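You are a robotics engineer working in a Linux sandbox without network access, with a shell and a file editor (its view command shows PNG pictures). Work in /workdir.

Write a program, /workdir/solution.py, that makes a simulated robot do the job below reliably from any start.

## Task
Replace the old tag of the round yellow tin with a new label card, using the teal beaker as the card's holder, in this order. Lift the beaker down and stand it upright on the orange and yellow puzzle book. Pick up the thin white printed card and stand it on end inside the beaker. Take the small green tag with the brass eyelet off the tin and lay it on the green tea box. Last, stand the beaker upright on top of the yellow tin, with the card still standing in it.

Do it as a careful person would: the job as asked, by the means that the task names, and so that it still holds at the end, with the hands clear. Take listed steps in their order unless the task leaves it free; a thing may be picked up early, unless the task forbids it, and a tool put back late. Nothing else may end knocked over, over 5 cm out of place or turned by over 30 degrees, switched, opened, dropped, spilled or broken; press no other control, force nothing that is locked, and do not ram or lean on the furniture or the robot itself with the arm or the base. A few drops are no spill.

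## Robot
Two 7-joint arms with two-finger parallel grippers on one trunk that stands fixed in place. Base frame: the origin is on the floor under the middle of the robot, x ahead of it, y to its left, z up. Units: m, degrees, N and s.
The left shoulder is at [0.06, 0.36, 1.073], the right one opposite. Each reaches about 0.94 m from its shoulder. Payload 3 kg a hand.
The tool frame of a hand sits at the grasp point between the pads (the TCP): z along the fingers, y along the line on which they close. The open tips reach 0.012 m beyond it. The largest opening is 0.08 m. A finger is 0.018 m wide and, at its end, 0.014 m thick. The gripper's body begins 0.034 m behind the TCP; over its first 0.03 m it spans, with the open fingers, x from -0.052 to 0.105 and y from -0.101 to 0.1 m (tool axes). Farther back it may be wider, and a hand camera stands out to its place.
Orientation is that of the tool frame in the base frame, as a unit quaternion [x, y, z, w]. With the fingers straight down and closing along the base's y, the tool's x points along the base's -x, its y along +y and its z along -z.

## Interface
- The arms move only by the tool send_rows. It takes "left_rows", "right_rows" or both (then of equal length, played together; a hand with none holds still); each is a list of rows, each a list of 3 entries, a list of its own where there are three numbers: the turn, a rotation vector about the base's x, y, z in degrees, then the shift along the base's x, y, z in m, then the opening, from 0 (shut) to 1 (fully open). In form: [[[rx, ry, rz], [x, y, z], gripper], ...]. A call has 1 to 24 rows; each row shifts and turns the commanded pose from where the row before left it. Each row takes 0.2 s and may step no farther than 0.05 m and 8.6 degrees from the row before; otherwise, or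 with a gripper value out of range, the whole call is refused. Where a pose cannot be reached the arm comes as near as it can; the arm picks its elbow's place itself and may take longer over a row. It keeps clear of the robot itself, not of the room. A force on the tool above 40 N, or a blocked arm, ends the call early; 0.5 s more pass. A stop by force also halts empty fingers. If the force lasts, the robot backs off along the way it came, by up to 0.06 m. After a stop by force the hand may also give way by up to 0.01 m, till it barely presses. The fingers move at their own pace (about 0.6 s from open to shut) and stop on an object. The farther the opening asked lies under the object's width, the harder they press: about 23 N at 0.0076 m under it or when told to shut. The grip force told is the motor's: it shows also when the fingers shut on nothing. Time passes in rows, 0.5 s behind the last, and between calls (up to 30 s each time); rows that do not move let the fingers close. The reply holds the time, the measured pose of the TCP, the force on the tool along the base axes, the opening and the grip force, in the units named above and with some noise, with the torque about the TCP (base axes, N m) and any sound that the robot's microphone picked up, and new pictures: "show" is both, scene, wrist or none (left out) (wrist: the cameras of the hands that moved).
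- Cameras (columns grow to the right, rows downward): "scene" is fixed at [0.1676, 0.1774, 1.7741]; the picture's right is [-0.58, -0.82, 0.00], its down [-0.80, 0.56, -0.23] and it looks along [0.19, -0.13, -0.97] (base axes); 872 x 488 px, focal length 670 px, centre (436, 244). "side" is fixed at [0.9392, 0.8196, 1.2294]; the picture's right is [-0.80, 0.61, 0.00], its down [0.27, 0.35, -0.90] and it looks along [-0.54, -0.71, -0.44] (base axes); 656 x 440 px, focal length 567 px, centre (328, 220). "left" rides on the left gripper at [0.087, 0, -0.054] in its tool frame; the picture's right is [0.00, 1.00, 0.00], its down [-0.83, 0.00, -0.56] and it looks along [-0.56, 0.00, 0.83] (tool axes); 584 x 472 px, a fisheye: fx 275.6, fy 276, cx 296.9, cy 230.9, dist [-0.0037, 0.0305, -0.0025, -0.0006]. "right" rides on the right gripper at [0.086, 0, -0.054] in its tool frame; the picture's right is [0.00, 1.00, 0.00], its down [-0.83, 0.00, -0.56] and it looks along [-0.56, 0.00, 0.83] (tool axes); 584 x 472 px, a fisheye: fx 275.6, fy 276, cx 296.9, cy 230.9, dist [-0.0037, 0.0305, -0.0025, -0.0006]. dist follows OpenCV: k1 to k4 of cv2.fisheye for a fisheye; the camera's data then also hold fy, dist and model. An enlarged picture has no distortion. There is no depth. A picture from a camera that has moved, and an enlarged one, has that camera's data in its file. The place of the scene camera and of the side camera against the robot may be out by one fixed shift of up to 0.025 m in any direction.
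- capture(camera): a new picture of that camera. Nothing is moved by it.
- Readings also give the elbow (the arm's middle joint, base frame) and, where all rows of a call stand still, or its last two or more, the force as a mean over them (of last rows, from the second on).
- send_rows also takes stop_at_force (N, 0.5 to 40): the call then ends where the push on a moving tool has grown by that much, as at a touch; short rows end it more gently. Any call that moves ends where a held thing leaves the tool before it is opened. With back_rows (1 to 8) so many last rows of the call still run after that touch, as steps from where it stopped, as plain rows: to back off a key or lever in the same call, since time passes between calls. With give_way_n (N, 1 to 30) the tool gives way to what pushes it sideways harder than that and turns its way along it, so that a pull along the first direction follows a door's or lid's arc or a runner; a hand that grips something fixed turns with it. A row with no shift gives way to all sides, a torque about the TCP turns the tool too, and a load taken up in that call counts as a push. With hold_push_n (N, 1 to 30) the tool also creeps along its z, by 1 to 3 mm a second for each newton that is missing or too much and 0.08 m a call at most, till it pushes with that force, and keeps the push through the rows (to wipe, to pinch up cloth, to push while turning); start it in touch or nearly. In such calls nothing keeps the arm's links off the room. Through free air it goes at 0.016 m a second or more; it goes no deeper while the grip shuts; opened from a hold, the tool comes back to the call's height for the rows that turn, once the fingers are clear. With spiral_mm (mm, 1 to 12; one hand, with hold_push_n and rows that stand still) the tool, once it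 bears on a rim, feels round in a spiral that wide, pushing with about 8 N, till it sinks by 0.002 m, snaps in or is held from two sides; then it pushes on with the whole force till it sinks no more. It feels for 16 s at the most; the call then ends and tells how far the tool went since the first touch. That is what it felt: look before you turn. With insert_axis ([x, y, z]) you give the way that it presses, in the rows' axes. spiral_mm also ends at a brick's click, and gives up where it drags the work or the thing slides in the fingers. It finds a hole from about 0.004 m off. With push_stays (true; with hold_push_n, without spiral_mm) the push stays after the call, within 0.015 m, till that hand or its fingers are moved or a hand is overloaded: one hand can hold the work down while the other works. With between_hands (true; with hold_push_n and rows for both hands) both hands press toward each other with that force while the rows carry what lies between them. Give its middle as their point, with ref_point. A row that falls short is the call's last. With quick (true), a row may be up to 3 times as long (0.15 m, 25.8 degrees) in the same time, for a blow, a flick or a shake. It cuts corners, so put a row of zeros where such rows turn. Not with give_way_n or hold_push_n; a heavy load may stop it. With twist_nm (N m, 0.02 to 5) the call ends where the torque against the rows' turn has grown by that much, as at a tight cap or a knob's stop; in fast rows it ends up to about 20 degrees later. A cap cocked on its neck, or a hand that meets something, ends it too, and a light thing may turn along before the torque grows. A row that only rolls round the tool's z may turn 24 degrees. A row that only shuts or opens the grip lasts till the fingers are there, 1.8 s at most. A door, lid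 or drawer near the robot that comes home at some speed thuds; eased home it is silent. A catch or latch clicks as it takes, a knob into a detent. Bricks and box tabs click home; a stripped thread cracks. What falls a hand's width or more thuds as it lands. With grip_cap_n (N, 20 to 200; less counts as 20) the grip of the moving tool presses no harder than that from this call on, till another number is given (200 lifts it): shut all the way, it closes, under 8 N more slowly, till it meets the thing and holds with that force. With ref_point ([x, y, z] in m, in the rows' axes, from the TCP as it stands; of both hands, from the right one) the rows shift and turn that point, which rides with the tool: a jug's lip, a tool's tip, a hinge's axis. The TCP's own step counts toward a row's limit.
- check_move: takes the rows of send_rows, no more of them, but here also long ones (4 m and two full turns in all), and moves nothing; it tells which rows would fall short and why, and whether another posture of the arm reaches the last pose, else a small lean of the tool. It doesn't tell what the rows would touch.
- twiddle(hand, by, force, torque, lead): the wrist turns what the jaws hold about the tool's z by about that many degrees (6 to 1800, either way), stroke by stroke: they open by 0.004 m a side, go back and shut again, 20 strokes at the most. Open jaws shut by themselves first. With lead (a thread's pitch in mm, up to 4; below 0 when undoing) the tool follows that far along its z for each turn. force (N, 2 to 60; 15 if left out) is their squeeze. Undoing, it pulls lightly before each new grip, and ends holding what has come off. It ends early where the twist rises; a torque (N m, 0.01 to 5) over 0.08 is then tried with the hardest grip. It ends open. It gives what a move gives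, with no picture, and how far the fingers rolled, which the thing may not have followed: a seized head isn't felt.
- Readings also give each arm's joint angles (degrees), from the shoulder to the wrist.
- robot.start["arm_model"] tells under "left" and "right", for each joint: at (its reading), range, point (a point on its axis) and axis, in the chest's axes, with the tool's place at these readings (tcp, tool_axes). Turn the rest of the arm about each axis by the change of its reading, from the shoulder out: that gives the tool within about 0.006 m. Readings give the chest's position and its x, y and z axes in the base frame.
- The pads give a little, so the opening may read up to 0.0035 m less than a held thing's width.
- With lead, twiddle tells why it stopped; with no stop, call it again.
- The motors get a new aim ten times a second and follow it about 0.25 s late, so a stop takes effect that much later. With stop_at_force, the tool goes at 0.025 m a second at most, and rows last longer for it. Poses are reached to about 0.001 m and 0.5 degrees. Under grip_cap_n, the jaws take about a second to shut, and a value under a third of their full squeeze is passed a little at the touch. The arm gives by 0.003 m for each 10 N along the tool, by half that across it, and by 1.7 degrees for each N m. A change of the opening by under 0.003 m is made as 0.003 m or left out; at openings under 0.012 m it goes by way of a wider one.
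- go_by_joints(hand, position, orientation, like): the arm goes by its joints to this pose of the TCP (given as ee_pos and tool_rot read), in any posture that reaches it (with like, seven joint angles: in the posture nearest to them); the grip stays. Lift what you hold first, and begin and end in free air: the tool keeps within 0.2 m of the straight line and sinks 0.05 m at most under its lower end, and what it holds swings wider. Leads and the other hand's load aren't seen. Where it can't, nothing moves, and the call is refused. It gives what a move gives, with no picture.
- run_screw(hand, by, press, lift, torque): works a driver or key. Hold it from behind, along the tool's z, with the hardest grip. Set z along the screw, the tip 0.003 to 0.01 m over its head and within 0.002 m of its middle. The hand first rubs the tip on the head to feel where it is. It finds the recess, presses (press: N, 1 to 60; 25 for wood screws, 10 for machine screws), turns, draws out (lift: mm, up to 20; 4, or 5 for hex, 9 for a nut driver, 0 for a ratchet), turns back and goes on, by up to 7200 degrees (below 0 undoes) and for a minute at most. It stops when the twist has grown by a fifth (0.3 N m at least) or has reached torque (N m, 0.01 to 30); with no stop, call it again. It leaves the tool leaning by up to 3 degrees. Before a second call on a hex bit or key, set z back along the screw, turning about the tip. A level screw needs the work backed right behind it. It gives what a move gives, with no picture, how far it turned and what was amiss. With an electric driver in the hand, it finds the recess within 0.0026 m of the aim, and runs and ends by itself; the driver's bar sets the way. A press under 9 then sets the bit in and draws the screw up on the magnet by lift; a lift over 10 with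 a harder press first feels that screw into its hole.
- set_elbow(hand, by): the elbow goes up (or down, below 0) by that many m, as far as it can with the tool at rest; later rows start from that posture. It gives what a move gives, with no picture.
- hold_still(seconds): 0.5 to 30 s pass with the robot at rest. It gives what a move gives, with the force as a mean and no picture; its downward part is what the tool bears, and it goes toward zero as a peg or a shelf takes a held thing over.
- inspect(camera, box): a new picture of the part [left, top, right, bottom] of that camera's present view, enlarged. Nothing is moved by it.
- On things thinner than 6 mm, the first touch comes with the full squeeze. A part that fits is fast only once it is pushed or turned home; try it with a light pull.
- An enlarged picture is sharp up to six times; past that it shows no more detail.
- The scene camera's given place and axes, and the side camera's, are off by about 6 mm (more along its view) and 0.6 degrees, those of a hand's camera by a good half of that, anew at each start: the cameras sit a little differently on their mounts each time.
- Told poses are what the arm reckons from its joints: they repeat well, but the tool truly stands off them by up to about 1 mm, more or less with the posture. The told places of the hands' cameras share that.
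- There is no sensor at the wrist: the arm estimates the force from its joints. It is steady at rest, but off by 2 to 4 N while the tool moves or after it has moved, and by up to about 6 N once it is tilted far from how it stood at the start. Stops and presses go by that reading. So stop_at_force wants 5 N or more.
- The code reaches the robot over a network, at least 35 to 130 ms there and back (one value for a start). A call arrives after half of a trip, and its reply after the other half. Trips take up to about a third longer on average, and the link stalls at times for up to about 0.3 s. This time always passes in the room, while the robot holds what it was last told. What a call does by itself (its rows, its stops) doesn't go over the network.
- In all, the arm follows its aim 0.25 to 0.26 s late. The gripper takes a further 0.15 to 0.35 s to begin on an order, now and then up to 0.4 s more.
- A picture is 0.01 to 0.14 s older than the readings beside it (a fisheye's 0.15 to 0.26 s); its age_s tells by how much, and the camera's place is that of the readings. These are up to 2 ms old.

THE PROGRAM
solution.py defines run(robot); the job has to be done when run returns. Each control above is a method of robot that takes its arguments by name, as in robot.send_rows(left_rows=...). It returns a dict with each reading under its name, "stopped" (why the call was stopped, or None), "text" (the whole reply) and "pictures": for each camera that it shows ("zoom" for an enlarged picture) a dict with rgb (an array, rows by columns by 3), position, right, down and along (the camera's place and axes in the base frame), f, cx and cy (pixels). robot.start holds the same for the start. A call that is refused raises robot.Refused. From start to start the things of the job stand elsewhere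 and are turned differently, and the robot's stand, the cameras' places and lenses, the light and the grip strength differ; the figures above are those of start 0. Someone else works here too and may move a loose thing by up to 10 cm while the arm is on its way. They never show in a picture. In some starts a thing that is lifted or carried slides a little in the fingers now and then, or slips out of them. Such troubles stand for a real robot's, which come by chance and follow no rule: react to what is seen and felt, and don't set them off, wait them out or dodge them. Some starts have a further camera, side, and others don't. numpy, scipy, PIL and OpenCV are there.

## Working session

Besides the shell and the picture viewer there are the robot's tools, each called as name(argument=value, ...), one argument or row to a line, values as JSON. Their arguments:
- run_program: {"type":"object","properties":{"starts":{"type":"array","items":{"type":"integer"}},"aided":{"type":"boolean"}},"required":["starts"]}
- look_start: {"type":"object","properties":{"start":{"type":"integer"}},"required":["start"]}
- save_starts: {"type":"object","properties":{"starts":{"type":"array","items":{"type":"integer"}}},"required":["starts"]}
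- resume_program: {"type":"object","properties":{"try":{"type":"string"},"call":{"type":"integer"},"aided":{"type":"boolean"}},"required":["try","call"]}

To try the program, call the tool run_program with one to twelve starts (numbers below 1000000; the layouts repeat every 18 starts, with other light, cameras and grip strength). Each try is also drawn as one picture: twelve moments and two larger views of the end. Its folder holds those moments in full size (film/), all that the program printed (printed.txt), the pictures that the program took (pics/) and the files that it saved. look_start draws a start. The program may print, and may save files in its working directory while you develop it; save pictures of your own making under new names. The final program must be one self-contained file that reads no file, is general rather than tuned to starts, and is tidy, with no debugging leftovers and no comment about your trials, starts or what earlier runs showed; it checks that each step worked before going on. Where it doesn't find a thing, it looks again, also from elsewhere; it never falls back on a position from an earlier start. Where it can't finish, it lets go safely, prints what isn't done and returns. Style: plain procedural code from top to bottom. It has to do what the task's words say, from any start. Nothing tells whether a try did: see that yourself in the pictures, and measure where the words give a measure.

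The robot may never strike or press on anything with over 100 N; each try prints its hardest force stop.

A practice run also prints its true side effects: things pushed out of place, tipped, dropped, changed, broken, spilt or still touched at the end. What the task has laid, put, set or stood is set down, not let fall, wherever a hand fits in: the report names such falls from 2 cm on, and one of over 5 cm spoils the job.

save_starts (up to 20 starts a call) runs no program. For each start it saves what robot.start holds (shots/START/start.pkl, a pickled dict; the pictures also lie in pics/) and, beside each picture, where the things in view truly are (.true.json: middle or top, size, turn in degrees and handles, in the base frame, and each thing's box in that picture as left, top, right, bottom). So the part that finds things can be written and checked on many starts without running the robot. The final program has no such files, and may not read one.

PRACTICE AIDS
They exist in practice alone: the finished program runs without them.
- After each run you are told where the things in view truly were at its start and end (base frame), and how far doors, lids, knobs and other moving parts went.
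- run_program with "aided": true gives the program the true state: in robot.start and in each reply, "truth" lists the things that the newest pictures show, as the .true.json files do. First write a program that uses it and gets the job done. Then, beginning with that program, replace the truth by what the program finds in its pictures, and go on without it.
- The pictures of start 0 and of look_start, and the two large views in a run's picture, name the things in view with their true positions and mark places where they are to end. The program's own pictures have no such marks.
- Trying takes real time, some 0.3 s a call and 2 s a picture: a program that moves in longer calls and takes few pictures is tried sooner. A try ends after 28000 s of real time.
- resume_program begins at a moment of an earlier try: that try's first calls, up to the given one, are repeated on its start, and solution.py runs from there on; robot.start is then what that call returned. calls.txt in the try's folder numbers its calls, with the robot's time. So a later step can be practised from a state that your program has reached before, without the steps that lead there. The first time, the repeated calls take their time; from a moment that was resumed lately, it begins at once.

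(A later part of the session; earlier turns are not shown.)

```bash
cd /workdir && cat src/p2_move.py
```

```text
def height_map(skip=None):
    """The clutter, with the things of the job where they were last seen."""
    heights = state["clutter"].copy()
    for name, pose in state["places"].items():
        corners = corners_of(name, pose)
        under = footprint(corners)
        if name != skip:
            heights[under] = np.maximum(heights[under], corners[:, 2].max())
    return heights


def hand_points(opening=None):
    """Points on the underside of the hand in tool axes; with the fingers, if their opening is given."""
    body = np.mgrid[-0.05:0.051:0.02, -0.1:0.101:0.02, -0.064:-0.033:0.03].reshape(3, -1).T
    camera = np.mgrid[0.065:0.106:0.02, -0.04:0.041:0.02, -0.084:-0.033:0.05].reshape(3, -1).T
    parts = [body, camera, lathe((0.055, -0.1), (0.06, -0.16), (0.06, -0.22))[::4]]
    if opening is not None:
        parts.append([[x, side * (opening / 2 + y), z] for x in (-0.009, 0.009) for side in (-1, 1)
                      for y, z in ((0, 0.011), (0.014, 0.011), (0.027, -0.022))])
    return np.vstack(parts)


def free_space(skip):
    """For each voxel over the map, how far off the nearest thing is; below zero inside things."""
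    heights = height_map(skip)
    heights[~state["table top"] & (heights <= state["table"])] = 0.0
    solid = state["table"] + 0.01 * np.arange(-4.5, 40) < heights[..., None]
    return 0.01 * np.where(solid, 0.5 - ndimage.distance_transform_edt(solid), ndimage.distance_transform_edt(~solid) - 0.5)


def crowding(space, position, axes):
    """A cost that grows as the hand's body comes near to things, and is prohibitive where it would do more than graze them."""
    index = (hand_points() @ axes.T + position - np.r_[MAP_CORNER, state["table"] - 0.045]) / 0.01
    room = ndimage.map_coordinates(space, index.T, order=1, mode="nearest")
    return 120 * max(0.0, 0.025 - room.min()) + 400 * np.maximum(0.0, -room).sum() + 100 * (room.min() < -0.014)


def clearing(skip, inset, costs):
    """The spot at least so far inside the table's edge that has the most room, less a cost for each cell."""
    top = state["table top"]
    room = 0.01 * ndimage.distance_transform_edt(~top | (height_map(skip) <= state["table"]))
    worth = np.where(0.01 * ndimage.distance_transform_edt(top) >= inset, np.minimum(room, 0.14) - costs, -np.inf)
    return MAP_GRID[np.unravel_index(worth.argmax(), MAP_SIZE)] + state["table"] * UP


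def sliding_effort(goal, axes, level):
    """For each cell, how hard it is for a hand with these axes to slide the card from there to the goal."""
    points = np.vstack([hand_points() @ axes.T + 0.012 * UP, lathe((0.025, 0.004), (0.05, 0.004))[::4]])
    heights = ndimage.maximum_filter(np.where(state["table top"], height_map("card"), level + 0.03), 3)
    toll = 0.01 + 200 * np.maximum(0, heights[cells(MAP_GRID[:, :, None] + points)] - level - points[:, 2]).sum(axis=2)
    effort = np.full(MAP_SIZE, 1e9)
    effort[cells(goal)] = 0
    for _ in range(200):
        effort = np.minimum(effort, ndimage.grey_erosion(effort, structure=-np.hypot(*np.mgrid[-1:2, -1:2])) + toll)
    return effort


def downhill(effort, start):
    """The way from a point to where the effort is zero."""
    way, neighbours = [start], 0.01 * np.mgrid[-1:2, -1:2, :1].reshape(3, -1).T
    while effort[cells(way[-1])] > 0 and len(way) < 200:
        way.append(way[-1] + neighbours[effort[cells(way[-1] + neighbours)].argmin()])
    return way


# ---------------------------------------------------------------- moving

def hand_pose(hand):
    readings = state["readings"]
    return np.array(readings[hand + "_ee_pos"]), Rotation.from_quat(readings[hand + "_tool_rot"]).as_matrix()


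def opening_of(hand):
    return state["readings"][hand + "_opening"]


def holds(hand):
    return bool(state["held"]) and state["held"]["hand"] == hand


def other(hand):
    return HANDS[hand == "left"]


def azimuth(hand, point):
    return heading(point - SHOULDER[hand])


def stretch(hand, *points):
    """A cost for points that are awkwardly near to the shoulder or far from it."""
    return np.max([abs(apart(point, SHOULDER[hand]) - 0.58) for point in points], axis=0)


def row(hand, start, goal, share=1.0):
    spin = Rotation.from_matrix(goal[1] @ start[1].T).as_rotvec(degrees=True)
    return [(spin * share).tolist(), ((goal[0] - start[0]) * share).tolist(), state["grip"][hand]]


def still(hand, count):
    return [[[0, 0, 0], [0, 0, 0], state["grip"][hand]]] * count


def rows_through(hand, poses, step):
    rows = []
    for start, goal in zip([hand_pose(hand)] + poses, poses):
        spin, shift, _ = row(hand, start, goal)
        count = int(np.ceil(max(np.linalg.norm(shift) / step, np.linalg.norm(spin) / 7, 0.5)))
        rows += [row(hand, start, goal, 1 / count)] * count
    return rows


def play(rows, **options):
    """Send each hand's rows; returns the last reply. Any stop but a touch that was asked for is trouble."""
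    length = max(len(each) for each in rows.values())
    rows = {hand: each + still(hand, length - len(each)) for hand, each in rows.items()}
    for first in range(0, length, 24):
        reply = state["robot"].send_rows(**{hand + "_rows": each[first:first + 24] for hand, each in rows.items()}, **options)
        state["readings"].update(reply)
        stopped, held = reply["stopped"] or "", state["held"]
        if held and ("left the tool" in stopped or opening_of(held["hand"]) < held["width"] - 0.006):
            lose_grip()
        if "stop_at_force" in options and "force" in stopped:
            break
        if stopped:
            raise Trouble(stopped)
    return reply


def move(hand, position, axes=None, step=0.035, feel=None):
    """A straight move. With feel (N) it ends at a touch, and tells whether there was one."""
    goal = position, hand_pose(hand)[1] if axes is None else axes
    options = {"stop_at_force": feel} if feel else {}
    for _ in range(2):
        if play({hand: rows_through(hand, [goal], step)}, **options)["stopped"]:
            return True
        if is_at(hand, goal):
            return False
    raise Trouble(f"the {hand} hand cannot reach {np.round(position, 3)}")


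def is_at(hand, pose):
    spin, shift, _ = row(hand, hand_pose(hand), pose)
    return np.linalg.norm(shift) < 0.005 and np.linalg.norm(spin) < 2.5


def shift_hand(hand, by, **options):
    return move(hand, hand_pose(hand)[0] + by, **options)


def route(hand, position, axes, bow):
    """A way to a pose that passes above everything, bowed sideways by so much; a load stays as low as it can.

    Returns a cost, which is low for a low way over the bare table, and the positions and axes.
    """
    start, start_axes = hand_pose(hand)
    points = hand_points(opening_of(hand))
    if holds(hand):
        points = np.vstack([points, corners_of(state["held"]["name"], state["held"])])
    spin = Rotation.from_matrix(axes @ start_axes.T).as_rotvec()
    count = int(max(apart(start, position) / 0.013, np.degrees(np.linalg.norm(spin)) / 3.3) / 2 + 1) * 2
    shares = np.linspace(0, 1, count + 1)[:, None]
    spots = start + shares * (position - start) + bow * np.sin(np.pi * shares) * np.cross(UP, position - start)
    turns = Rotation.from_rotvec(shares * spin).as_matrix() @ start_axes
    heights = ndimage.maximum_filter(height_map(), 3)
    swept = points @ turns.transpose(0, 2, 1) + (spots * [1, 1, 0])[:, None]
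    levels = ndimage.maximum_filter1d((heights[cells(swept)] - swept[..., 2]).max(axis=1), 5) + 0.025
    if not holds(hand):
        levels = np.maximum(levels, spots[:, 2])
    levels[[0, -1]] = np.maximum(levels[[0, -1]], spots[[0, -1], 2])
    spots[:, 2] = (levels - 0.012 * count * abs(shares - shares.T)).max(axis=1)
    below = ndimage.maximum_filter(np.minimum(heights, state["table"] + 0.04), 5)
    brink = ~ndimage.binary_erosion(state["table top"], iterations=8)
    return (spots[:, 2] + (below + 0.2 * brink)[cells(spots)]).mean() + 0.03 * abs(bow), spots, turns


def travel(hand, position, axes):
    bows = np.linspace(-0.24, 0.24, 13) if holds(hand) else [0.0]
    _, spots, turns = min((route(hand, position, axes, bow) for bow in bows), key=lambda way: way[0])
    if spots[0, 2] > hand_pose(hand)[0][2] + 0.002:
        move(hand, spots[0])
    play({hand: rows_through(hand, list(zip(spots[2::2], turns[2::2])), 0.04)})
    for goal in (spots[-1], position):
        if not is_at(hand, (goal, axes)):
            move(hand, goal, axes)


def reachable(hand, poses):
    path = [hand_pose(hand)] + poses
    try:
        reply = state["robot"].check_move(**{hand + "_rows": [row(hand, a, b) for a, b in zip(path, path[1:])]})
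    except state["robot"].Refused:
        return False
    return "every row is in reach" in reply["text"]


def first_reachable(options, what):
    """Of plans with a cost, a hand and poses, the cheapest that the arm can follow."""
    for plan in sorted(options, key=lambda plan: plan["cost"])[:80]:
        if plan["cost"] < 25 and reachable(plan["hand"], plan["poses"]):
            return plan
    raise Trouble(f"no hand can get at the {what}")


def park(*hands):
    """Raise each hand, and bring it out of the way in an easy posture."""
    for hand in hands:
        for share in (0.0, 0.25, 0.5, 1.0):
            position, axes = hand_pose(hand)
            if is_at(hand, (PARK[hand], DOWN)):
                break
            inward = max(0.0, apart(position, SHOULDER[hand]) - 0.7) * direction(azimuth(hand, position))
            above = np.r_[position[:2] - inward[:2], max(position[2], 1.02)]
            if share or position[2] < 1.0:
                play({hand: rows_through(hand, [(above, axes), (above + share * (PARK[hand] - above), axes)], 0.04)})
            with suppress(state["robot"].Refused):
                state["readings"].update(state["robot"].go_by_joints(
                    hand=hand, position=PARK[hand].tolist(), orientation=[0, 1, 0, 0], like=EASY_POSTURE[hand]))
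        if not is_at(hand, (PARK[hand], DOWN)):
            move(hand, PARK[hand], DOWN)


def set_grip(hand, opening):
    """Returns how far the fingers stand apart afterwards."""
    state["grip"][hand] = opening / 0.08
    play({hand: still(hand, 1)})
    return opening_of(hand)


def in_hand(hand, pose, position, axes):
    """A thing's pose in tool axes, if the hand takes it at this position."""
    return {"hand": hand, "from": (position, axes), "axes": axes.T @ pose["axes"], "middle": (pose["middle"] - position) @ axes}


def take_hold(hand, name):
    held = in_hand(hand, state["places"].pop(name), *hand_pose(hand))
    state["held"] = {**held, "name": name, "width": opening_of(hand)}


def let_go(opening):
    held, state["held"] = state["held"], None
    position, axes = hand_pose(held["hand"])
    state["places"][held["name"]] = {"axes": axes @ held["axes"], "middle": position + axes @ held["middle"]}
    set_grip(held["hand"], opening)


def lose_grip():
    name, state["held"] = state["held"]["name"], None
    raise Trouble(f"the {name} slipped out of the fingers")


def set_down(hand, position, axes):
    """Lower the load to where the hand would be at this position; tells whether it has come to rest there."""
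    slack, beyond, step = LANDING[state["held"]["name"]]
    move(hand, position + (slack + 0.003) * UP, axes)
    last = np.inf
    while move(hand, position - beyond * UP, axes, step=step, feel=6):
        height = hand_pose(hand)[0][2] - position[2]
        if height < 0.003 or last - height < 0.0015:
            break
        last = height
    return -0.007 < hand_pose(hand)[0][2] - position[2] < slack


def put_down(position, axes):
    """Put the held thing down with the hand at this pose, or else on whatever is under it, and let go."""
    hand, width, rests = state["held"]["hand"], state["held"]["width"], False
    with suppress(Trouble):
        travel(hand, position + 0.03 * UP, axes)
        rests = set_down(hand, position, axes)
    if state["held"] and not rests:
        with suppress(Trouble):
            move(hand, np.r_[hand_pose(hand)[0][:2], state["table"]], step=0.004, feel=6)
    if state["held"]:
        let_go(min(0.08, width + 0.02))


# ---------------------------------------------------------------- looking

def look(hand):
    view = develop(raw_view(play({hand: still(hand, 3)}, show="wrist"), hand))
    if holds(hand):
        hidden = silhouette(view, corners_of(state["held"]["name"], state["held"]) @ view["tool"].T + view["tcp"])
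        view["colours"]["free"] *= ~ndimage.maximum_filter(hidden, 13)
    return view


def around(middle, reach, height):
    return np.array([middle - [reach, reach, height], middle + [reach, reach, height]])


def locate(name, views, level=None):
    """Find a thing again in close views, near where it was last seen; tells whether it has stayed there.

    Where the level of its middle is known, only its place on that level is looked for.
    """
    last = place_of(name)
    if name == "tag" and lies_on_tea_box(0.06):
        locate("tea box", views)
        find_tag_on_tea_box(views, 0.6)
    else:
        model = "tea box top" if name == "tea box" else name
        turns = ([np.eye(3)] if upright(last) else LYING) if name == "beaker" else None
        box = around(last["middle"], 0.12, 0.02) if level is None else around(np.r_[last["middle"][:2], level], 0.12, 0.0)
        pose = search(model, views[-1:], box, turns)
        if not pose or pose["score"] < 0.45:
            raise Trouble(f"the {name} is not where it was")
        if len(views) > 1 and likeness(model, views[:1], pose["axes"], pose["middle"][None], 0.005)[0] > 0.45:
            pose = fit(model, views, pose["axes"], pose["middle"], level is not None)
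        state["places"][name] = pose
    return apart(place_of(name)["middle"], last["middle"]) < 0.02


def locate_beaker(views):
    """As locate; a beaker on the book or the tin mirrors their colour, so its level is taken from them."""
    levels = [top_of(support)[2] + 0.0495 for support in FOOTING if stands_on(support, 0.06)]
    return locate("beaker", views, levels[0] if levels else None)


def survey_views(round_number):
    """Pictures of the whole table from high up, from new places each round."""
    aside = 0.05 * np.array([(0, 0, 0), (1, 1, 0), (-1, -1, 0)][round_number % 3])
    views = []
    park(*HANDS)
    state["grip"] = {hand: 1.0 for hand in HANDS}
    for stop in SURVEY:
        play({hand: rows_through(hand, [(position + aside, pointing(0, tilt))], 0.04) for hand, (position, tilt) in stop.items()})
        reply = play({hand: still(hand, 3) for hand in HANDS}, show="wrist")
        views += [raw_view(reply, hand) for hand in HANDS]
    park(*HANDS)
    return views


def slab(low, high):
    """The part of the workspace between two heights."""
    return np.array([[*WORKSPACE[0, :2], low], [*WORKSPACE[1, :2], high]])


def calibrate(views):
    """Learn the hand cameras' true places and colours, and the table's height, from the survey's pictures."""
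    def learn(turns):
        for hand in HANDS:
            own = [view for view in views if view["hand"] == hand]
            own[0]["axes"] = turns[hand].T @ own[0]["told axes"]
            state["cameras"][hand] = {"turn": turns[hand], "shift": camera_shift(own), "cast": colour_cast(own)}
        for view in views:
            develop(view)

    learn({hand: np.eye(3) for hand in HANDS})
    book = search("book", views, WORKSPACE, TURNS["book"][::2])
    if not book or book["score"] < 0.4:
        raise Trouble("the book is not to be seen")
    card = search("card", views, slab(book["middle"][2], book["middle"][2] + 0.2))
    learn(camera_turns(views, {"book": book, "card": card} if card and card["score"] > 0.7 else {"book": book}))
    state["table"] = fit("book", views, book["axes"], book["middle"])["middle"][2] - ON_TABLE["book"]


def survey(round_number):
    """Find all things of the job anew, and map what stands round them."""
    views = survey_views(round_number)
    if state["table"] is None:
        calibrate(views)
    views, table, places = [develop(view) for view in views], state["table"], {}

    def find(name, low, high, least, turns=None, taken=()):
        pose = search(name, views, slab(low, high), turns, [(places[each]["middle"], radius) for each, radius in taken if each in places])
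        if pose and pose["score"] > max(least, places.get(name, {"score": 0})["score"]):
            places[name] = pose

    for name, height in ON_TABLE.items():
        find(name, table + height, table + height, 0.4, taken=[("book", 0.1)])
    find("beaker", table + 0.04, table + 0.14, 0.45, [np.eye(3)], [("tea box", 0.055)])
    find("beaker", table + 0.02, table + 0.05, 0.5, LYING, [("tea box", 0.06)])
    find("card", table - 0.005, table + 0.2, 0.8)
    find("tag", table - 0.005, table + 0.1, 0.6, taken=[("tea box", 0.065)])
    state["places"] = places
    if "tag" not in places and "tea box" in places:
        find_tag_on_tea_box(views, 0.4)
    clutter, state["table top"] = carve(views, table, places.get("book"))
    if state["clutter"] is not None:
        clutter = np.where(state["clutter"] > table + 0.02, np.minimum(clutter, state["clutter"]), clutter)
    for name, pose in places.items():
        corners = corners_of(name, pose)
        near = footprint(corners, 2 if name in ("book", "tea box", "beaker") else 1)
        clutter[near] = np.minimum(clutter[near], table if name != "card" else corners[:, 2].min())
        if name == "card" and pose["middle"][2] > table + 0.03:
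            state["stand"] = corners
    if state["stand"] is not None:
        clutter[footprint(state["stand"])] = state["stand"][:, 2].min()
    state["clutter"] = clutter


def find_tag_on_tea_box(views, least):
    """Green on green, the tag shows by its eyelet alone."""
    eyelet = search("eyelet", views, around(top_of("tea box") + TAG_BASE * UP, 0.05, 0.0))
    state["places"].pop("tag", None)
    if eyelet and eyelet["score"] > least:
        state["places"]["tag"] = eyelet


def place_of(name):
    if name not in state["places"]:
        raise Trouble(f"the {name} is not to be seen")
    return state["places"][name]


def top_of(name):
    pose = place_of(name)
    return np.r_[pose["middle"][:2], corners_of(name, pose)[:, 2].max()]


def upright(pose):
    return lean(pose["axes"][:, 2]) < 12


def rests_on(name, height, support, within):
    """Is the thing's middle that high above the support's top, and within that distance of its middle?"""
    if name not in state["places"] or support not in state["places"]:
        return False
    middle, top = place_of(name)["middle"], top_of(support)
    return abs(middle[2] - height - top[2]) < 0.015 and apart(middle, top) < within


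def stands_on(support, within):
    return rests_on("beaker", 0.05, support, within) and upright(place_of("beaker"))


def lies_on_tea_box(within):
    return rests_on("tag", TAG_BASE, "tea box", within)
```

```bash
cd /workdir && cat src/p3_steps.py
```

```text
# ---------------------------------------------------------------- the beaker

def beaker_grasp(beaker, hand, swing, tilt, roll=0, along=0.037):
    """The hand's pose with the pads just under the rim and room left for the card, and the way out from there."""
    axis = beaker["axes"][:, 2]
    if upright(beaker):
        axes = pointing(azimuth(hand, beaker["middle"]) + swing, tilt)
        return beaker["middle"] + (0.037 if "card" in state["done"] else 0.033) * UP, axes, UP
    axes = Rotation.from_rotvec(roll * axis, degrees=True).as_matrix() @ pointing(heading(axis) + swing, tilt)
    return beaker["middle"] + along * axis - 0.007 * axes[:, 2], axes, -axes[:, 2]


def pose_to_stand_beaker(held, spot, swing):
    """The hand's pose that has the held beaker upright with its foot on the spot."""
    axis = held["axes"][:, 2]
    axes = pointing(azimuth(held["hand"], spot) + swing, lean(axis * [1, 1, -1]) * -np.sign(axis[0]))
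    axes = righting(axes @ axis) @ axes
    return spot + 0.05 * UP - axes @ held["middle"], axes


def pose_to_lay_beaker(held, spot, swing):
    """The hand's pose that has the held beaker lying on the spot, its mouth turned by swing from the shoulder."""
    axes = held["from"][1]
    axes = turn("z", azimuth(held["hand"], spot) + 180 + swing - heading(axes @ held["axes"][:, 2])) @ axes
    return spot + 0.032 * UP - axes @ held["middle"], axes


def best_beaker_move(ways, pose_at, spots):
    """Each way is a cost, a grip and a swing at the goal; each hand has its spot to bring the beaker to."""
    beaker, space, options = place_of("beaker"), free_space("beaker"), []
    for (cost, grip, swing), hand in product(ways, HANDS):
        grasp, axes, out = beaker_grasp(beaker, hand, *grip)
        goal, goal_axes = pose_at(in_hand(hand, beaker, grasp, axes), spots[hand], swing)
        options.append({
            "hand": hand, "grip": grip, "swing": swing, "spot": spots[hand], "stands": pose_at is pose_to_stand_beaker,
            "poses": [(grasp + 0.15 * out, axes), (grasp, axes), (goal + 0.05 * UP, goal_axes), (goal - 0.01 * UP, goal_axes)],
            "cost": cost + stretch(hand, grasp, goal) + crowding(space, goal, goal_axes)
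            + max(crowding(space, grasp + back * out, axes) for back in (0, 0.03, 0.06))})
    return first_reachable(options, "beaker")


def plan_beaker_move(support):
    """A way to stand the beaker on the support; if it lies where none will do, a way to lay it in the open."""
    spots = dict.fromkeys(HANDS, top_of(support))
    if upright(place_of("beaker")):
        grips = product((0, 30, -30, 60, -60, 90, -90), (20, 30, 8))
        return best_beaker_move([(abs(grip[0]) / 40 + abs(grip[1] - 20) / 10, grip, 0) for grip in grips], pose_to_stand_beaker, spots)
    with suppress(Trouble):
        ways = [(abs(roll) / 25 + abs(aside) / 100 + (45 - abs(tilt)) / 50, (swing, tilt, roll), swing + aside)
                for (swing, tilt), roll, aside in product(((0, -45), (0, -35), (180, 30), (180, 15)), (0, 14, -14), (0, 45, -45, 80, -80))]
        return best_beaker_move(ways, pose_to_stand_beaker, spots)
    grips = product((0, 180), (-35, -20, 0, 20), (0, 12, -12, 22, -22), (0.03, 0.0, -0.03))
    ways = [(abs(grip[2]) / 25 + abs(swing) / 90, grip, swing) for grip, swing in product(grips, (0, 90, -90, 180))]
    return best_beaker_move(ways, pose_to_lay_beaker, {hand: clearing("beaker", 0.15, 0.2 * stretch(hand, MAP_GRID)) for hand in HANDS})


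def pick_beaker(support):
    """Returns the plan for the move."""
    for _ in range(4):
        plan = plan_beaker_move(support)
        hand, views = plan["hand"], []
        park(other(hand))
        set_grip(hand, 0.08)
        for back, go in ((0.15, travel), (0.045, move)):
            grasp, axes, out = beaker_grasp(place_of("beaker"), hand, *plan["grip"])
            go(hand, grasp + back * out, axes)
            views.append(look(hand))
            if not locate_beaker(views):
                break
        else:
            break
    else:
        raise Trouble("the beaker does not stay where it is")
    grasp, axes, out = beaker_grasp(place_of("beaker"), hand, *plan["grip"])
    move(hand, grasp + 0.045 * out, axes)
    if move(hand, grasp, axes, step=0.005, feel=8):
        raise Trouble("the hand met something on its way to the beaker")
    if not 0.052 < set_grip(hand, 0) < 0.075:
        raise Trouble("the fingers did not close on the beaker")
    take_hold(hand, "beaker")
    return plan


def stand_beaker_on(support):
    plan = pick_beaker(support)
    hand = plan["hand"]
    if not plan["stands"]:
        put_down(*pose_to_lay_beaker(state["held"], plan["spot"], plan["swing"]))
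        raise Trouble("the beaker had to be laid in the open first")
    for _ in range(4):
        position, axes = pose_to_stand_beaker(state["held"], top_of(support), plan["swing"])
        travel(hand, position + 0.05 * UP, axes)
        leaning = lean(-axes[:, 2]) > 35  # then the camera cannot see the support
        if leaning or locate(support, [look(hand)]):
            position, axes = pose_to_stand_beaker(state["held"], top_of(support), plan["swing"])
            if set_down(hand, position, axes):
                break
    else:
        raise Trouble(f"the beaker found no footing on the {support}")
    let_go(0.08)
    shift_hand(hand, 0.14 * UP)
    if leaning:
        move(hand, top_of("beaker") + 0.125 * UP, pointing(azimuth(hand, position), 20))
    view = look(hand)
    locate(support, [view], place_of(support)["middle"][2])
    locate_beaker([view])
    if not stands_on(support, FOOTING[support]):
        raise Trouble(f"the beaker does not stand well on the {support}")
    if "card" in state["done"]:
        card_in_beaker(view)


# ---------------------------------------------------------------- the card

def level_hand(along, side):
    """Tool axes with the fingers along a level direction, closing up and down."""
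    return np.column_stack([np.cross(side * UP, along), side * UP, along])


def slide_card(hand, poses):
    """Press the fingertips on the card at the first of these poses of theirs, and slide it through the others."""
    spot, axes = poses[0]
    travel(hand, spot + 0.03 * UP, axes)
    if not move(hand, spot + 0.004 * UP, axes, step=0.002, feel=5):
        raise Trouble("the fingertips did not meet the card")
    lift = (hand_pose(hand)[0][2] - spot[2]) * UP
    play({hand: still(hand, 4) + rows_through(hand, [(spot + lift, axes) for spot, axes in poses[1:]], 0.015)}, hold_push_n=7)
    state["places"]["card"]["middle"] = np.r_[poses[-1][0][:2], state["table"]]
    shift_hand(hand, 0.05 * UP)


def slide_card_to(hand, goal):
    """Slide the card over the table, round what is in the way."""
    card, space, options = place_of("card"), free_space("card"), []
    for swing in range(-180, 180, 30):
        axes = pointing(azimuth(hand, (goal + card["middle"]) / 2) + swing)
        effort = sliding_effort(goal, axes, card["middle"][2])
        for offset in product((0, -0.025, 0.025), (0, -0.012, 0.012), [0]):
            spot = card["middle"] + card["axes"] @ offset
            way = [(point, axes) for point in downhill(effort, spot)]
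            options.append({
                "hand": hand, "way": way, "poses": [(spot + 0.15 * UP, axes)] + [(point + 0.012 * UP, axes) for point, _ in way[::10]],
                "cost": np.log1p(effort[cells(spot)]) + abs(swing) / 200 + 10 * np.linalg.norm(offset) + crowding(space, spot + 0.012 * UP, axes)})
    set_grip(hand, 0)
    slide_card(hand, first_reachable(options, "card")["way"])


def slide_card_over_edge():
    """A card that lies flat cannot be pinched: slide it till its end sticks out over a side edge of the table."""
    top = state["table top"]
    to_side = 0.01 * np.minimum(top.cumsum(axis=1), top[:, ::-1].cumsum(axis=1)[:, ::-1])
    goal = clearing("card", 0.08, 2 * abs(to_side - 0.09) + 0.2 * MAP_GRID[..., 0])
    hand, outward = ("left", direction(90)) if goal[1] > 0 else ("right", direction(-90))
    park(other(hand))
    for _ in range(7):
        middle = place_of("card")["middle"]
        travel(hand, middle + 0.15 * UP + 0.03 * direction(azimuth(hand, middle)), pointing(azimuth(hand, middle)))
        view = look(hand)
        locate("card", [view], state["table"] if apart(middle, goal) < 0.1 else None)
        card = place_of("card")
        if apart(card["middle"], goal) > 0.1:
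            slide_card_to(hand, goal)
            continue
        state["perch"] = table_edge(view, card["middle"], outward) - 0.03 * outward
        askew = wrap(heading(card["axes"][:, 0]) - 90, 180)
        if abs(askew) < 8 and (card["middle"] - state["perch"]) @ outward > 0.002:
            return
        set_grip(hand, 0.04)
        slide_card(hand, [(card["middle"], pointing(askew)), (card["middle"], DOWN), (state["perch"] + 0.01 * outward, DOWN)])
    raise Trouble("the card does not slide to the table's edge")


def pinch_card_end(card, hand, axes, overhang):
    """Pinch the end that sticks out, draw the card further out, and take it again deep between the pads."""
    along = axes[:, 2]
    grasp = card["middle"] - 0.0465 * along + 0.0005 * UP
    draw = np.clip(0.0305 - overhang, 0.0, 0.018)
    move(hand, grasp - 0.025 * along, axes)
    if draw > 0.003:
        move(hand, grasp, axes, step=0.008)
        set_grip(hand, 0)
        move(hand, grasp + 0.002 * UP, axes)
        move(hand, grasp + 0.002 * UP - draw * along, axes, step=0.006)
        grasp, card["middle"] = grasp - draw * along, card["middle"] - draw * along
        move(hand, grasp, axes)
        set_grip(hand, 0.02)
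    move(hand, grasp + 0.018 * along, axes, step=0.008)
    set_grip(hand, 0)


def pick_card():
    for _ in range(4):
        card, space, rim = place_of("card"), free_space("card"), top_of("beaker")
        options = []
        for hand, end, side in product(HANDS, (1, -1), (1, -1)):
            along = end * unit(card["axes"][:, 0] * [1, 1, 0])
            axes, grasp = level_hand(along, side), card["middle"] - 0.0465 * along
            above = pointing(azimuth(hand, card["middle"]))
            options.append({
                "hand": hand, "axes": axes, "above": above,
                "poses": [(card["middle"] + 0.15 * UP, above), (grasp - 0.03 * along + 0.17 * UP, axes),
                          (grasp - 0.03 * along, axes), (grasp, axes), (grasp + 0.12 * UP, axes),
                          (rim + 0.09 * UP, pointing(azimuth(hand, rim)))],
                "cost": Rotation.from_matrix(axes @ above.T).magnitude() + apart(rim, SHOULDER[hand])
                + crowding(space, grasp - 0.03 * along, axes)})
        plan = first_reachable(options, "card")
        hand = plan["hand"]
        park(other(hand))
        set_grip(hand, 0.02)
        travel(hand, card["middle"] + 0.15 * UP + 0.03 * direction(azimuth(hand, card["middle"])), plan["above"])
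        far = look(hand)
        if not locate("card", [far]):
            continue
        card = place_of("card")
        along = unit(card["axes"][:, 0] * [1, 1, 0]) * np.sign(card["axes"][:, 0] @ plan["axes"][:, 2])
        axes = level_hand(along, np.sign(plan["axes"][2, 1]))
        move(hand, card["middle"] - 0.0765 * along + 0.17 * UP, axes)
        move(hand, card["middle"] - 0.0765 * along + 0.04 * UP, axes)
        near = look(hand)
        card = fit("card", [far, near], card["axes"], card["middle"])
        if likeness("card", [near], card["axes"], card["middle"][None], 0.002)[0] > 0.5:
            break
        shift_hand(hand, 0.13 * UP)
    else:
        raise Trouble("the card does not stay where it is")
    state["places"]["card"] = card
    if state["perch"] is None or apart(card["middle"], state["perch"]) > 0.03:
        state["perch"] = card["middle"]
    pinch_card_end(card, hand, axes, 0.0125 + (state["perch"] - card["middle"]) @ along)
    take_hold(hand, "card")
    shift_hand(hand, 0.02 * UP, step=0.01)
    travel(hand, card["middle"] + 0.13 * UP, plan["above"])


def helper_pose(hand, rim):
    """From where this hand's camera sees the beaker's mouth and a card above it."""
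    yaw = azimuth(hand, rim)
    return rim - 0.27 * direction(yaw) + 0.17 * UP, pointing(yaw, 25)


def lower_card_into_beaker():
    hand = state["held"]["hand"]
    helper = other(hand)
    for _ in range(5):
        rim = top_of("beaker")
        axes = pointing(azimuth(hand, rim) + wrap(azimuth(helper, rim) + 90 - azimuth(hand, rim), 180))
        travel(hand, rim + 0.1 * UP, axes)
        if not locate_beaker([look(hand)]):
            park(helper)
            continue
        middle, rim = place_of("beaker")["middle"], top_of("beaker")
        travel(helper, *helper_pose(helper, rim))
        beside = look(helper)
        error = middle - fit("beaker", [beside], np.eye(3), middle, keep_level=True)["middle"]
        sight = unit(middle - beside["eye"])
        if np.linalg.norm(error) > 0.015:
            continue
        beside["eye"] = beside["eye"] + error - sight * (error @ sight)
        card = card_in_fingers(beside, *hand_pose(hand))
        if card["score"] < 0.78:
            lose_grip()
        axes = righting(-axes @ card["axes"][:, 2]) @ axes
        position = rim + (0.0425 - 0.073) * UP - axes @ card["middle"]
        move(hand, position + 0.083 * UP, axes)
        if not move(hand, position, axes, step=0.005, feel=5) or hand_pose(hand)[0][2] < position[2] + 0.015:
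            break
    else:
        raise Trouble("the card does not go into the beaker")


def pinch_card_in_beaker():
    """A card that has fallen into the beaker is taken by its upper edge, to be stood down properly."""
    hand = min(HANDS, key=lambda hand: stretch(hand, top_of("beaker")))
    yaw = natural = azimuth(hand, top_of("beaker"))
    park(other(hand))
    set_grip(hand, 0.012)
    for height in (0.14, 0.1):
        travel(hand, top_of("beaker") + height * UP, pointing(yaw))
        edge = card_in_beaker(look(hand))
        yaw = natural + wrap(edge["yaw"] - natural, 180)
    grasp = np.r_[edge["middle"][:2], top_of("beaker")[2] - 0.003]
    move(hand, grasp + 0.035 * UP, pointing(yaw))
    move(hand, grasp, step=0.002, feel=5)
    set_grip(hand, 0)
    state["places"]["card"] = {"middle": grasp - 0.04 * UP, "axes": pointing(yaw) @ turn("y", 90) @ turn("x", 90)}
    take_hold(hand, "card")
    shift_hand(hand, 0.012 * UP, step=0.004)
    shift_hand(hand, -0.011 * UP, step=0.002, feel=5)


def card_in_beaker(view):
    """The upper edge of the card in the beaker."""
    locate_beaker([view])
    edge = card_top_edge([view], place_of("beaker"))
    if edge["score"] < 1.2:
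        state["done"].discard("card")
        raise Trouble("the card is not to be seen in the beaker")
    return edge


def put_card_in_beaker():
    if "card" in state["places"]:
        if place_of("card")["middle"][2] < state["table"] + 0.1:
            slide_card_over_edge()
        pick_card()
        lower_card_into_beaker()
    else:
        pinch_card_in_beaker()
    hand = state["held"]["hand"]
    let_go(0.008)
    del state["places"]["card"]
    shift_hand(hand, 0.04 * UP, step=0.01)
    shift_hand(hand, 0.1 * UP)
    card_in_beaker(look(hand))


# ---------------------------------------------------------------- the tag

def pick_tag():
    for _ in range(4):
        space = free_space("tag")
        grasp, goal = place_of("tag")["middle"] + 0.0152 * UP, top_of("tea box") + 0.017 * UP
        options = []
        for hand, tilt, swing in product(HANDS, (0, 6, 11), range(-180, 180, 15)):
            axes, goal_axes = pointing(azimuth(hand, grasp) + swing, tilt), pointing(azimuth(hand, goal), tilt)
            options.append({
                "hand": hand, "axes": axes,
                "poses": [(grasp + 0.13 * UP, axes), (grasp, axes), (goal + 0.08 * UP, goal_axes), (goal - 0.01 * UP, goal_axes)],
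                "cost": tilt / 10 + abs(swing) / 60 + crowding(space, grasp, axes) + stretch(hand, grasp, goal)})
        plan = first_reachable(options, "tag")
        hand, axes = plan["hand"], plan["axes"]
        park(other(hand))
        set_grip(hand, 0.032)
        travel(hand, grasp + 0.13 * UP, axes)
        far = look(hand)
        if locate("tag", [far]):
            move(hand, place_of("tag")["middle"] + 0.05 * UP, axes)
            if locate("tag", [far, look(hand)]):
                break
    else:
        raise Trouble("the tag does not stay where it is")
    grasp = place_of("tag")["middle"] + 0.0152 * UP
    move(hand, grasp + 0.014 * UP, axes)
    if move(hand, grasp, axes, step=0.002, feel=6) and hand_pose(hand)[0][2] > grasp[2] + 0.004:
        raise Trouble("the hand met something on its way down to the tag")
    if not 0.008 < set_grip(hand, 0) < 0.018:
        raise Trouble("the fingers did not close on the eyelet")
    take_hold(hand, "tag")


def pose_to_lay_tag():
    """The hand's pose that has the held tag flat on the middle of the tea box, squared with it."""
    held, top = state["held"], top_of("tea box")
    axes = held["from"][1]
    axes = turn("z", azimuth(held["hand"], top) - heading(axes[:, 1]) + 90) @ axes
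    axes = turn("z", wrap(heading(place_of("tea box")["axes"][:, 0]) - heading(axes @ held["axes"][:, 0]), 90)) @ axes
    return top + (TAG_BASE + 0.0015) * UP - axes @ held["middle"], axes


def lay_tag_on_tea_box():
    pick_tag()
    hand = state["held"]["hand"]
    for _ in range(4):
        position, axes = pose_to_lay_tag()
        travel(hand, position + 0.05 * UP + 0.02 * direction(azimuth(hand, position)), axes)
        if locate("tea box", [look(hand)]) and set_down(hand, *pose_to_lay_tag()):
            break
    else:
        raise Trouble("the tag found no footing on the tea box")
    let_go(0.03)
    shift_hand(hand, 0.1 * UP)
    find_tag_on_tea_box([look(hand)], 0.6)
    if not lies_on_tea_box(0.02):
        raise Trouble("the tag does not lie on the tea box")


# ---------------------------------------------------------------- the job

def back_off():
    """After trouble: put back what is held, and bring both hands out from among the things."""
    if state["held"]:
        put_down(*state["held"]["from"])
    for hand in HANDS:
        position, axes = hand_pose(hand)
        if position[2] < 0.95:
            set_grip(hand, min(0.08, opening_of(hand) + 0.012))
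            back = position - 0.035 * axes[:, 2] * (abs(axes[2, 2]) < 0.5)
            play({hand: rows_through(hand, [(back, axes), (back + 0.08 * UP, axes)], 0.035)})


def review():
    """Take back the steps that the survey shows to be undone."""
    done, places = state["done"], state["places"]
    if "card" in places:
        done -= {"card", "tin"}
    if "tag" in places and not lies_on_tea_box(0.03):
        done -= {"tag"}
    if "beaker" in places and not stands_on("tin", 0.03):
        done -= {"tin"}
    if "beaker" in places and "card" not in done and not stands_on("book", 0.06):
        done -= {"book", "tin"}


def run(robot):
    state.clear()
    state.update({
        "robot": robot, "readings": dict(robot.start), "grip": {hand: 1.0 for hand in HANDS}, "cameras": {},
        "table": None, "clutter": None, "stand": None, "perch": None,
        "places": {}, "held": None, "done": set(),
    })
    done = state["done"]
    for round_number in range(ROUNDS):
        try:
            back_off()
            survey(round_number)
            review()
            if len(done) == len(STEPS):
                break
            for step in STEPS:
                if step not in done:
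                    if step == "card":
                        put_card_in_beaker()
                    elif step == "tag":
                        lay_tag_on_tea_box()
                    else:
                        stand_beaker_on(step)
                    done.add(step)
                    park(*HANDS)
        except (Trouble, robot.Refused) as trouble:
            print("Trouble:", trouble)
    with suppress(Trouble, robot.Refused):
        back_off()
        park(*HANDS)
    for step, words in STEPS.items():
        if step not in done:
            print("Not done:", words)
```

```bash
cd /workdir && cat src/dbg.py && cat ed.py lv.py sm.sh t31.py && ls runs | tail -30
```

```text
# ======== development only
import pickle as _pickle, time as _time, traceback as _tb, builtins as _b
_LOG=open('log.txt','w'); _VIEWS=[]; _T={}
_TN={'picnic beaker':'beaker','code card':'card','tarp tab with an open eyelet':'tag','mint tin':'tin','tea box':'tea box','puzzle book':'book'}
def _log(*a):
    _LOG.write(f"[{state.get('readings',{}).get('time_s',0):6.1f}] "+' '.join(str(x) for x in a)+'\n'); _LOG.flush()
def print(*a):
    _log('PRINT',*a); _b.print(*a)
def _f(x):
    if isinstance(x,dict) and 'middle' in x: return f"{np.round(x['middle'],4)} "+(f"yaw {heading(x['axes'][:,0]):.1f} lean {lean(x['axes'][:,2]):.1f}" if 'axes' in x else f"yaw {x.get('yaw')}")+f" s {x.get('score',0):.2f}"
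    if isinstance(x,dict) and 'cost' in x: return f"plan {x['hand']} cost {x['cost']:.2f} {x.get('grip','')} {x.get('swing','')} "+(f"z {np.round(x['axes'][:,2],2)} y {np.round(x['axes'][:,1],2)}" if 'axes' in x else '')
    if isinstance(x,np.ndarray) and x.shape==(3,3): return f"z{np.round(x[:,2],2)}y{np.round(x[:,1],2)}"
    if isinstance(x,np.ndarray) and x.size<=3: return str(np.round(x,4))
    if isinstance(x,(str,int,float,bool,type(None),np.bool_)): return str(x)
    return '.'
def _err(n,p):
    n={'eyelet':'tag','tea box top':'tea box'}.get(n,n)
    if n not in _T: return ''
    return f" TRUE err {np.round((p['middle']-np.array(_T[n]['centre'])+[0,0,.0053*(n=='tag')])*1000,1)}"
def _wrap(name):
    fn=globals()[name]
    def w(*a,**k):
        t=_time.time(); r=fn(*a,**k); extra=''
        if name in('move','travel','park'):
            h=a[0]; R=state['readings']; extra=f"at {np.round(hand_pose(h)[0],4)} q {np.round(R[h+'_joint angles']).astype(int).tolist()} F {R[h+'_wrist_force']} o {R[h+'_opening']}"
        if name=='locate': extra=_f(state['places'][a[0]])+_err(a[0],state['places'][a[0]])
        if name=='search' and r: extra=_err(a[0],r)
        if name=='survey': extra=f"table {state['table']:.4f} "+' | '.join(n+' '+_f(p) for n,p in state['places'].items()); _VIEWS.append({'survey':{k:state[k] for k in('places','clutter','table','table top','cameras')}})
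        _log(name,*[_f(x) for x in a],k or '','->',_f(r),extra,f"{_time.time()-t:.1f}s")
        return r
    globals()[name]=w
for _n in 'move travel park set_grip locate search survey first_reachable card_in_fingers card_top_edge set_down table_edge clearing take_hold let_go'.split(): _wrap(_n)
_raw=raw_view
def raw_view(reply,hand):
    v=_raw(reply,hand); _VIEWS.append({**v,'t':reply['time_s'],'truth':dict(_T)}); _log('VIEW',len(_VIEWS)-1,hand); return v
class _Robot:
    def __init__(s,r): s.r=r; s.start=r.start; s.Refused=r.Refused; s.n=0
    def __getattr__(s,k):
        def call(**kw):
            try: rep=getattr(s.r,k)(**kw)
            except s.Refused as e: _log('REFUSED',k,str(e)[:300]); raise
            s.n+=1
            for t in rep.get('truth') or []:
                if t['name'] in _TN: _T[_TN[t['name']]]=t
            if rep.get('stopped'): _log('STOP call',s.n,rep['stopped'][:110].replace('the force on the tool changed by as much as was asked; the commanded pose now','touch'))
            for l in rep['text'].split('\n'):
                if 'heard' in l: _log('SOUND',l)
            if k=='check_move' and 'every row' not in rep['text']: _log('check',rep['text'][:170].replace('\n',' '))
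            return rep
        return call
_run=run
def run(robot):
    try: _run(_Robot(robot))
    except Exception: _log(_tb.format_exc()); _b.print('CRASH',_tb.format_exc()[-300:])
    finally: _pickle.dump(_VIEWS,open('views.pkl','wb'))
# forced drops: FORCE is a list of (thing, number of its long carry, tilt); one entry is picked per start
_FORCE=__FORCE__
_carries={}; _plan={}
_travel=travel
def travel(hand,position,axes):
    if not _plan and _FORCE:
        rng=np.random.default_rng(int(state['robot'].start['pictures']['left']['rgb'].sum())+__SEED__)
        _plan.update(what=_FORCE[rng.integers(len(_FORCE))],share=rng.uniform(0.1,0.9),way=rng.uniform(0,360))
    if _plan and holds(hand) and apart(hand_pose(hand)[0],position)>0.15:
        name=state['held']['name']; _carries[name]=_carries.get(name,0)+1
        if (name,_carries[name])==_plan['what'][:2]:
            share=_plan['what'][3] if len(_plan['what'])>3 else _plan['share']
            _,spots,turns=min((route(hand,position,axes,b) for b in np.linspace(-0.24,0.24,13)),key=lambda w:w[0])
            k=int(share*len(spots)/2)*2
            move(hand,spots[0]); play({hand:rows_through(hand,list(zip(spots[2:k+1:2],turns[2:k+1:2])) or [(spots[0],turns[0])],0.04)})
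            if _plan['what'][2]:
                move(hand,spots[k]+0.04*UP); move(hand,spots[k]+0.04*UP,Rotation.from_rotvec(_plan['what'][2]*direction(_plan['way']),degrees=True).as_matrix()@turns[k])
            step=(spots[min(k+2,len(spots)-1)]-spots[k])*[1,1,0]
            o=min(1,(state['held']['width']+0.01)/0.08)
            state['readings'].update(state['robot'].send_rows(**{hand+'_rows':[[[0,0,0],step.tolist(),o]]*2+[[[0,0,0],[0,0,0],o]]*4}))
            _log('FORCED drop',_plan,'at',np.round(hand_pose(hand)[0],3)); state['grip'][hand]=o
            lose_grip()
    return _travel(hand,position,axes)
def sub(p,*pairs):
    p='/workdir/src/'+p; s=open(p).read()
    for a,b in pairs:
        assert s.count(a)==1,(a,s.count(a)); s=s.replace(a,b)
    open(p,'w').write(s)
import pickle,numpy as np,cv2,sys
from PIL import Image
exec(open('/workdir/src/p0_head.py').read()); exec(open('/workdir/src/p1_see.py').read()); exec(open('/workdir/src/p2_move.py').read())
def load(run):
    V=pickle.load(open(f'/workdir/runs/{run}/views.pkl','rb'))
    for v in V:
        if 'rgb' in v and 'told axes' not in v: v['told axes']=v['axes']
    c=V[[i for i,v in enumerate(V) if 'survey' in v][0]]['survey']; state['cameras']=c['cameras']; state['table']=c['table']
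    if isinstance(c['cameras']['left'],tuple):
        import os
        f=f'/workdir/runs/{run}/cal.pkl'
        if not os.path.exists(f): state['cameras']={}; calibrate([dict(v) for v in V[:6]]); pickle.dump((state['cameras'],state['table']),open(f,'wb'))
        state['cameras'],state['table']=pickle.load(open(f,'rb'))
    return V
def dv(V,i): return develop(dict(V[i]))
def draw(view,name,pose,img=None,col=(255,0,0)):
    img=view['rgb'].copy() if img is None else img
    for corners,_ in PARTS[name]:
        p,_=outline(view,corners@pose['axes'].T+pose['middle'],90)
        for u in project(view,p): cv2.circle(img,(int(round(u[0])),int(round(u[1]))),1,col,-1)
    return img
def mont(out,imgs,cols=3,scale=1.0):
    imgs=[np.dstack([(i*255).astype(np.uint8)]*3) if i.ndim==2 else i for i in imgs]
    h,w=imgs[0].shape[:2]; rows=-(-len(imgs)//cols); M=np.zeros((rows*h,cols*w,3),np.uint8)
    for k,i in enumerate(imgs): M[k//cols*h:k//cols*h+h,k%cols*w:k%cols*w+w]=cv2.resize(i,(w,h))
    Image.fromarray(cv2.resize(M,None,fx=scale,fy=scale,interpolation=cv2.INTER_AREA)).save(out)
def mapimg(h,table=0.63,z=5):
    im=cv2.applyColorMap(np.clip((h-table)/0.24*255,0,255).astype(np.uint8),cv2.COLORMAP_TURBO)[:,:,::-1]
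    im=np.ascontiguousarray(im[15:100,35:160][::-1,::-1]); return cv2.resize(im,None,fx=z,fy=z,interpolation=cv2.INTER_NEAREST)
def mappx(p,z=5): return int((159.5-(p[1]+0.9)*100)*z),int((99.5-p[0]*100)*z)
#!/bin/bash
# short summary of runs: sm.sh 010
for d in $(ls -d /workdir/runs/$1_start* | sort -V); do echo "== $(basename $d)"; grep -E "PRINT|40 N|left the tool|SOUND|Traceback|Error|FORCED|REFUSED" $d/log.txt | cut -c1-170; done
exec(open('/workdir/lv.py').read()); exec(open('/workdir/src/p3_steps.py').read())
import time
def resurvey(V,idx):
    global survey_views
    survey_views=lambda r:[dict(V[i]) for i in idx]
    survey(0)
def init(): state.update(readings={},held=None,done=set(),clutter=None,stand=None,grip={'left':1,'right':1})
V=load('016_start1'); init(); S=[i for i,v in enumerate(V) if 'survey' in v]
resurvey(V,range(6)); m0=mapimg(height_map()); resurvey(V,range(S[1]-6,S[1])); m1=mapimg(height_map())
def first_reachable(o,w):
    o=sorted(o,key=lambda x:x['cost'])
    for x in o[:1]: print(round(x['cost'],1),x['hand'],x.get('grip'),x.get('swing'),x.get('spot'))
    if o[0]['cost']>25 or o[0].get('stands'): raise Trouble()
    return o[0]
t=time.time(); plan_beaker_move('tin'); print(time.time()-t)
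init(); resurvey(V,range(6)); state['places']['beaker']['middle']=np.array([.373,-.324,.688]); im=mapimg(height_map('card'))
top = state["table top"]
to_side = 0.01 * np.minimum(top.cumsum(axis=1), top[:, ::-1].cumsum(axis=1)[:, ::-1])
goal = clearing("card", 0.08, 2 * abs(to_side - 0.09) + 0.2 * MAP_GRID[..., 0]); print(goal)
set_grip=lambda *a:0
def slide_card(h,way):
    for p,a in way: cv2.circle(im,mappx(p),2,(255,255,255),-1)
    print('yaw',heading(-way[0][1][:,0]))
for p in ([.47,0.0,.63],[.36,-.17,.63],[.53,-.22,.63],[.38,-.25,.639]):
    state['places']['card']={'middle':np.array(p),'axes':turn('z',30)}; t=time.time(); slide_card_to('left',goal); print(time.time()-t)
mont('v/a.png',[m0,m1,im],3,0.8)
009_start4
009_start8
010_start11
010_start14
010_start23
010_start3
010_start35
010_start43
010_start47
010_start5
010_start7
011_start11
011_start17
011_start3
012_start17
013_start17
014_start17
015_start3
016_start0
016_start1
016_start2
016_start4
016_start6
016_start8
017_start0
017_start1
017_start2
017_start8
018_start2
019_start8
```

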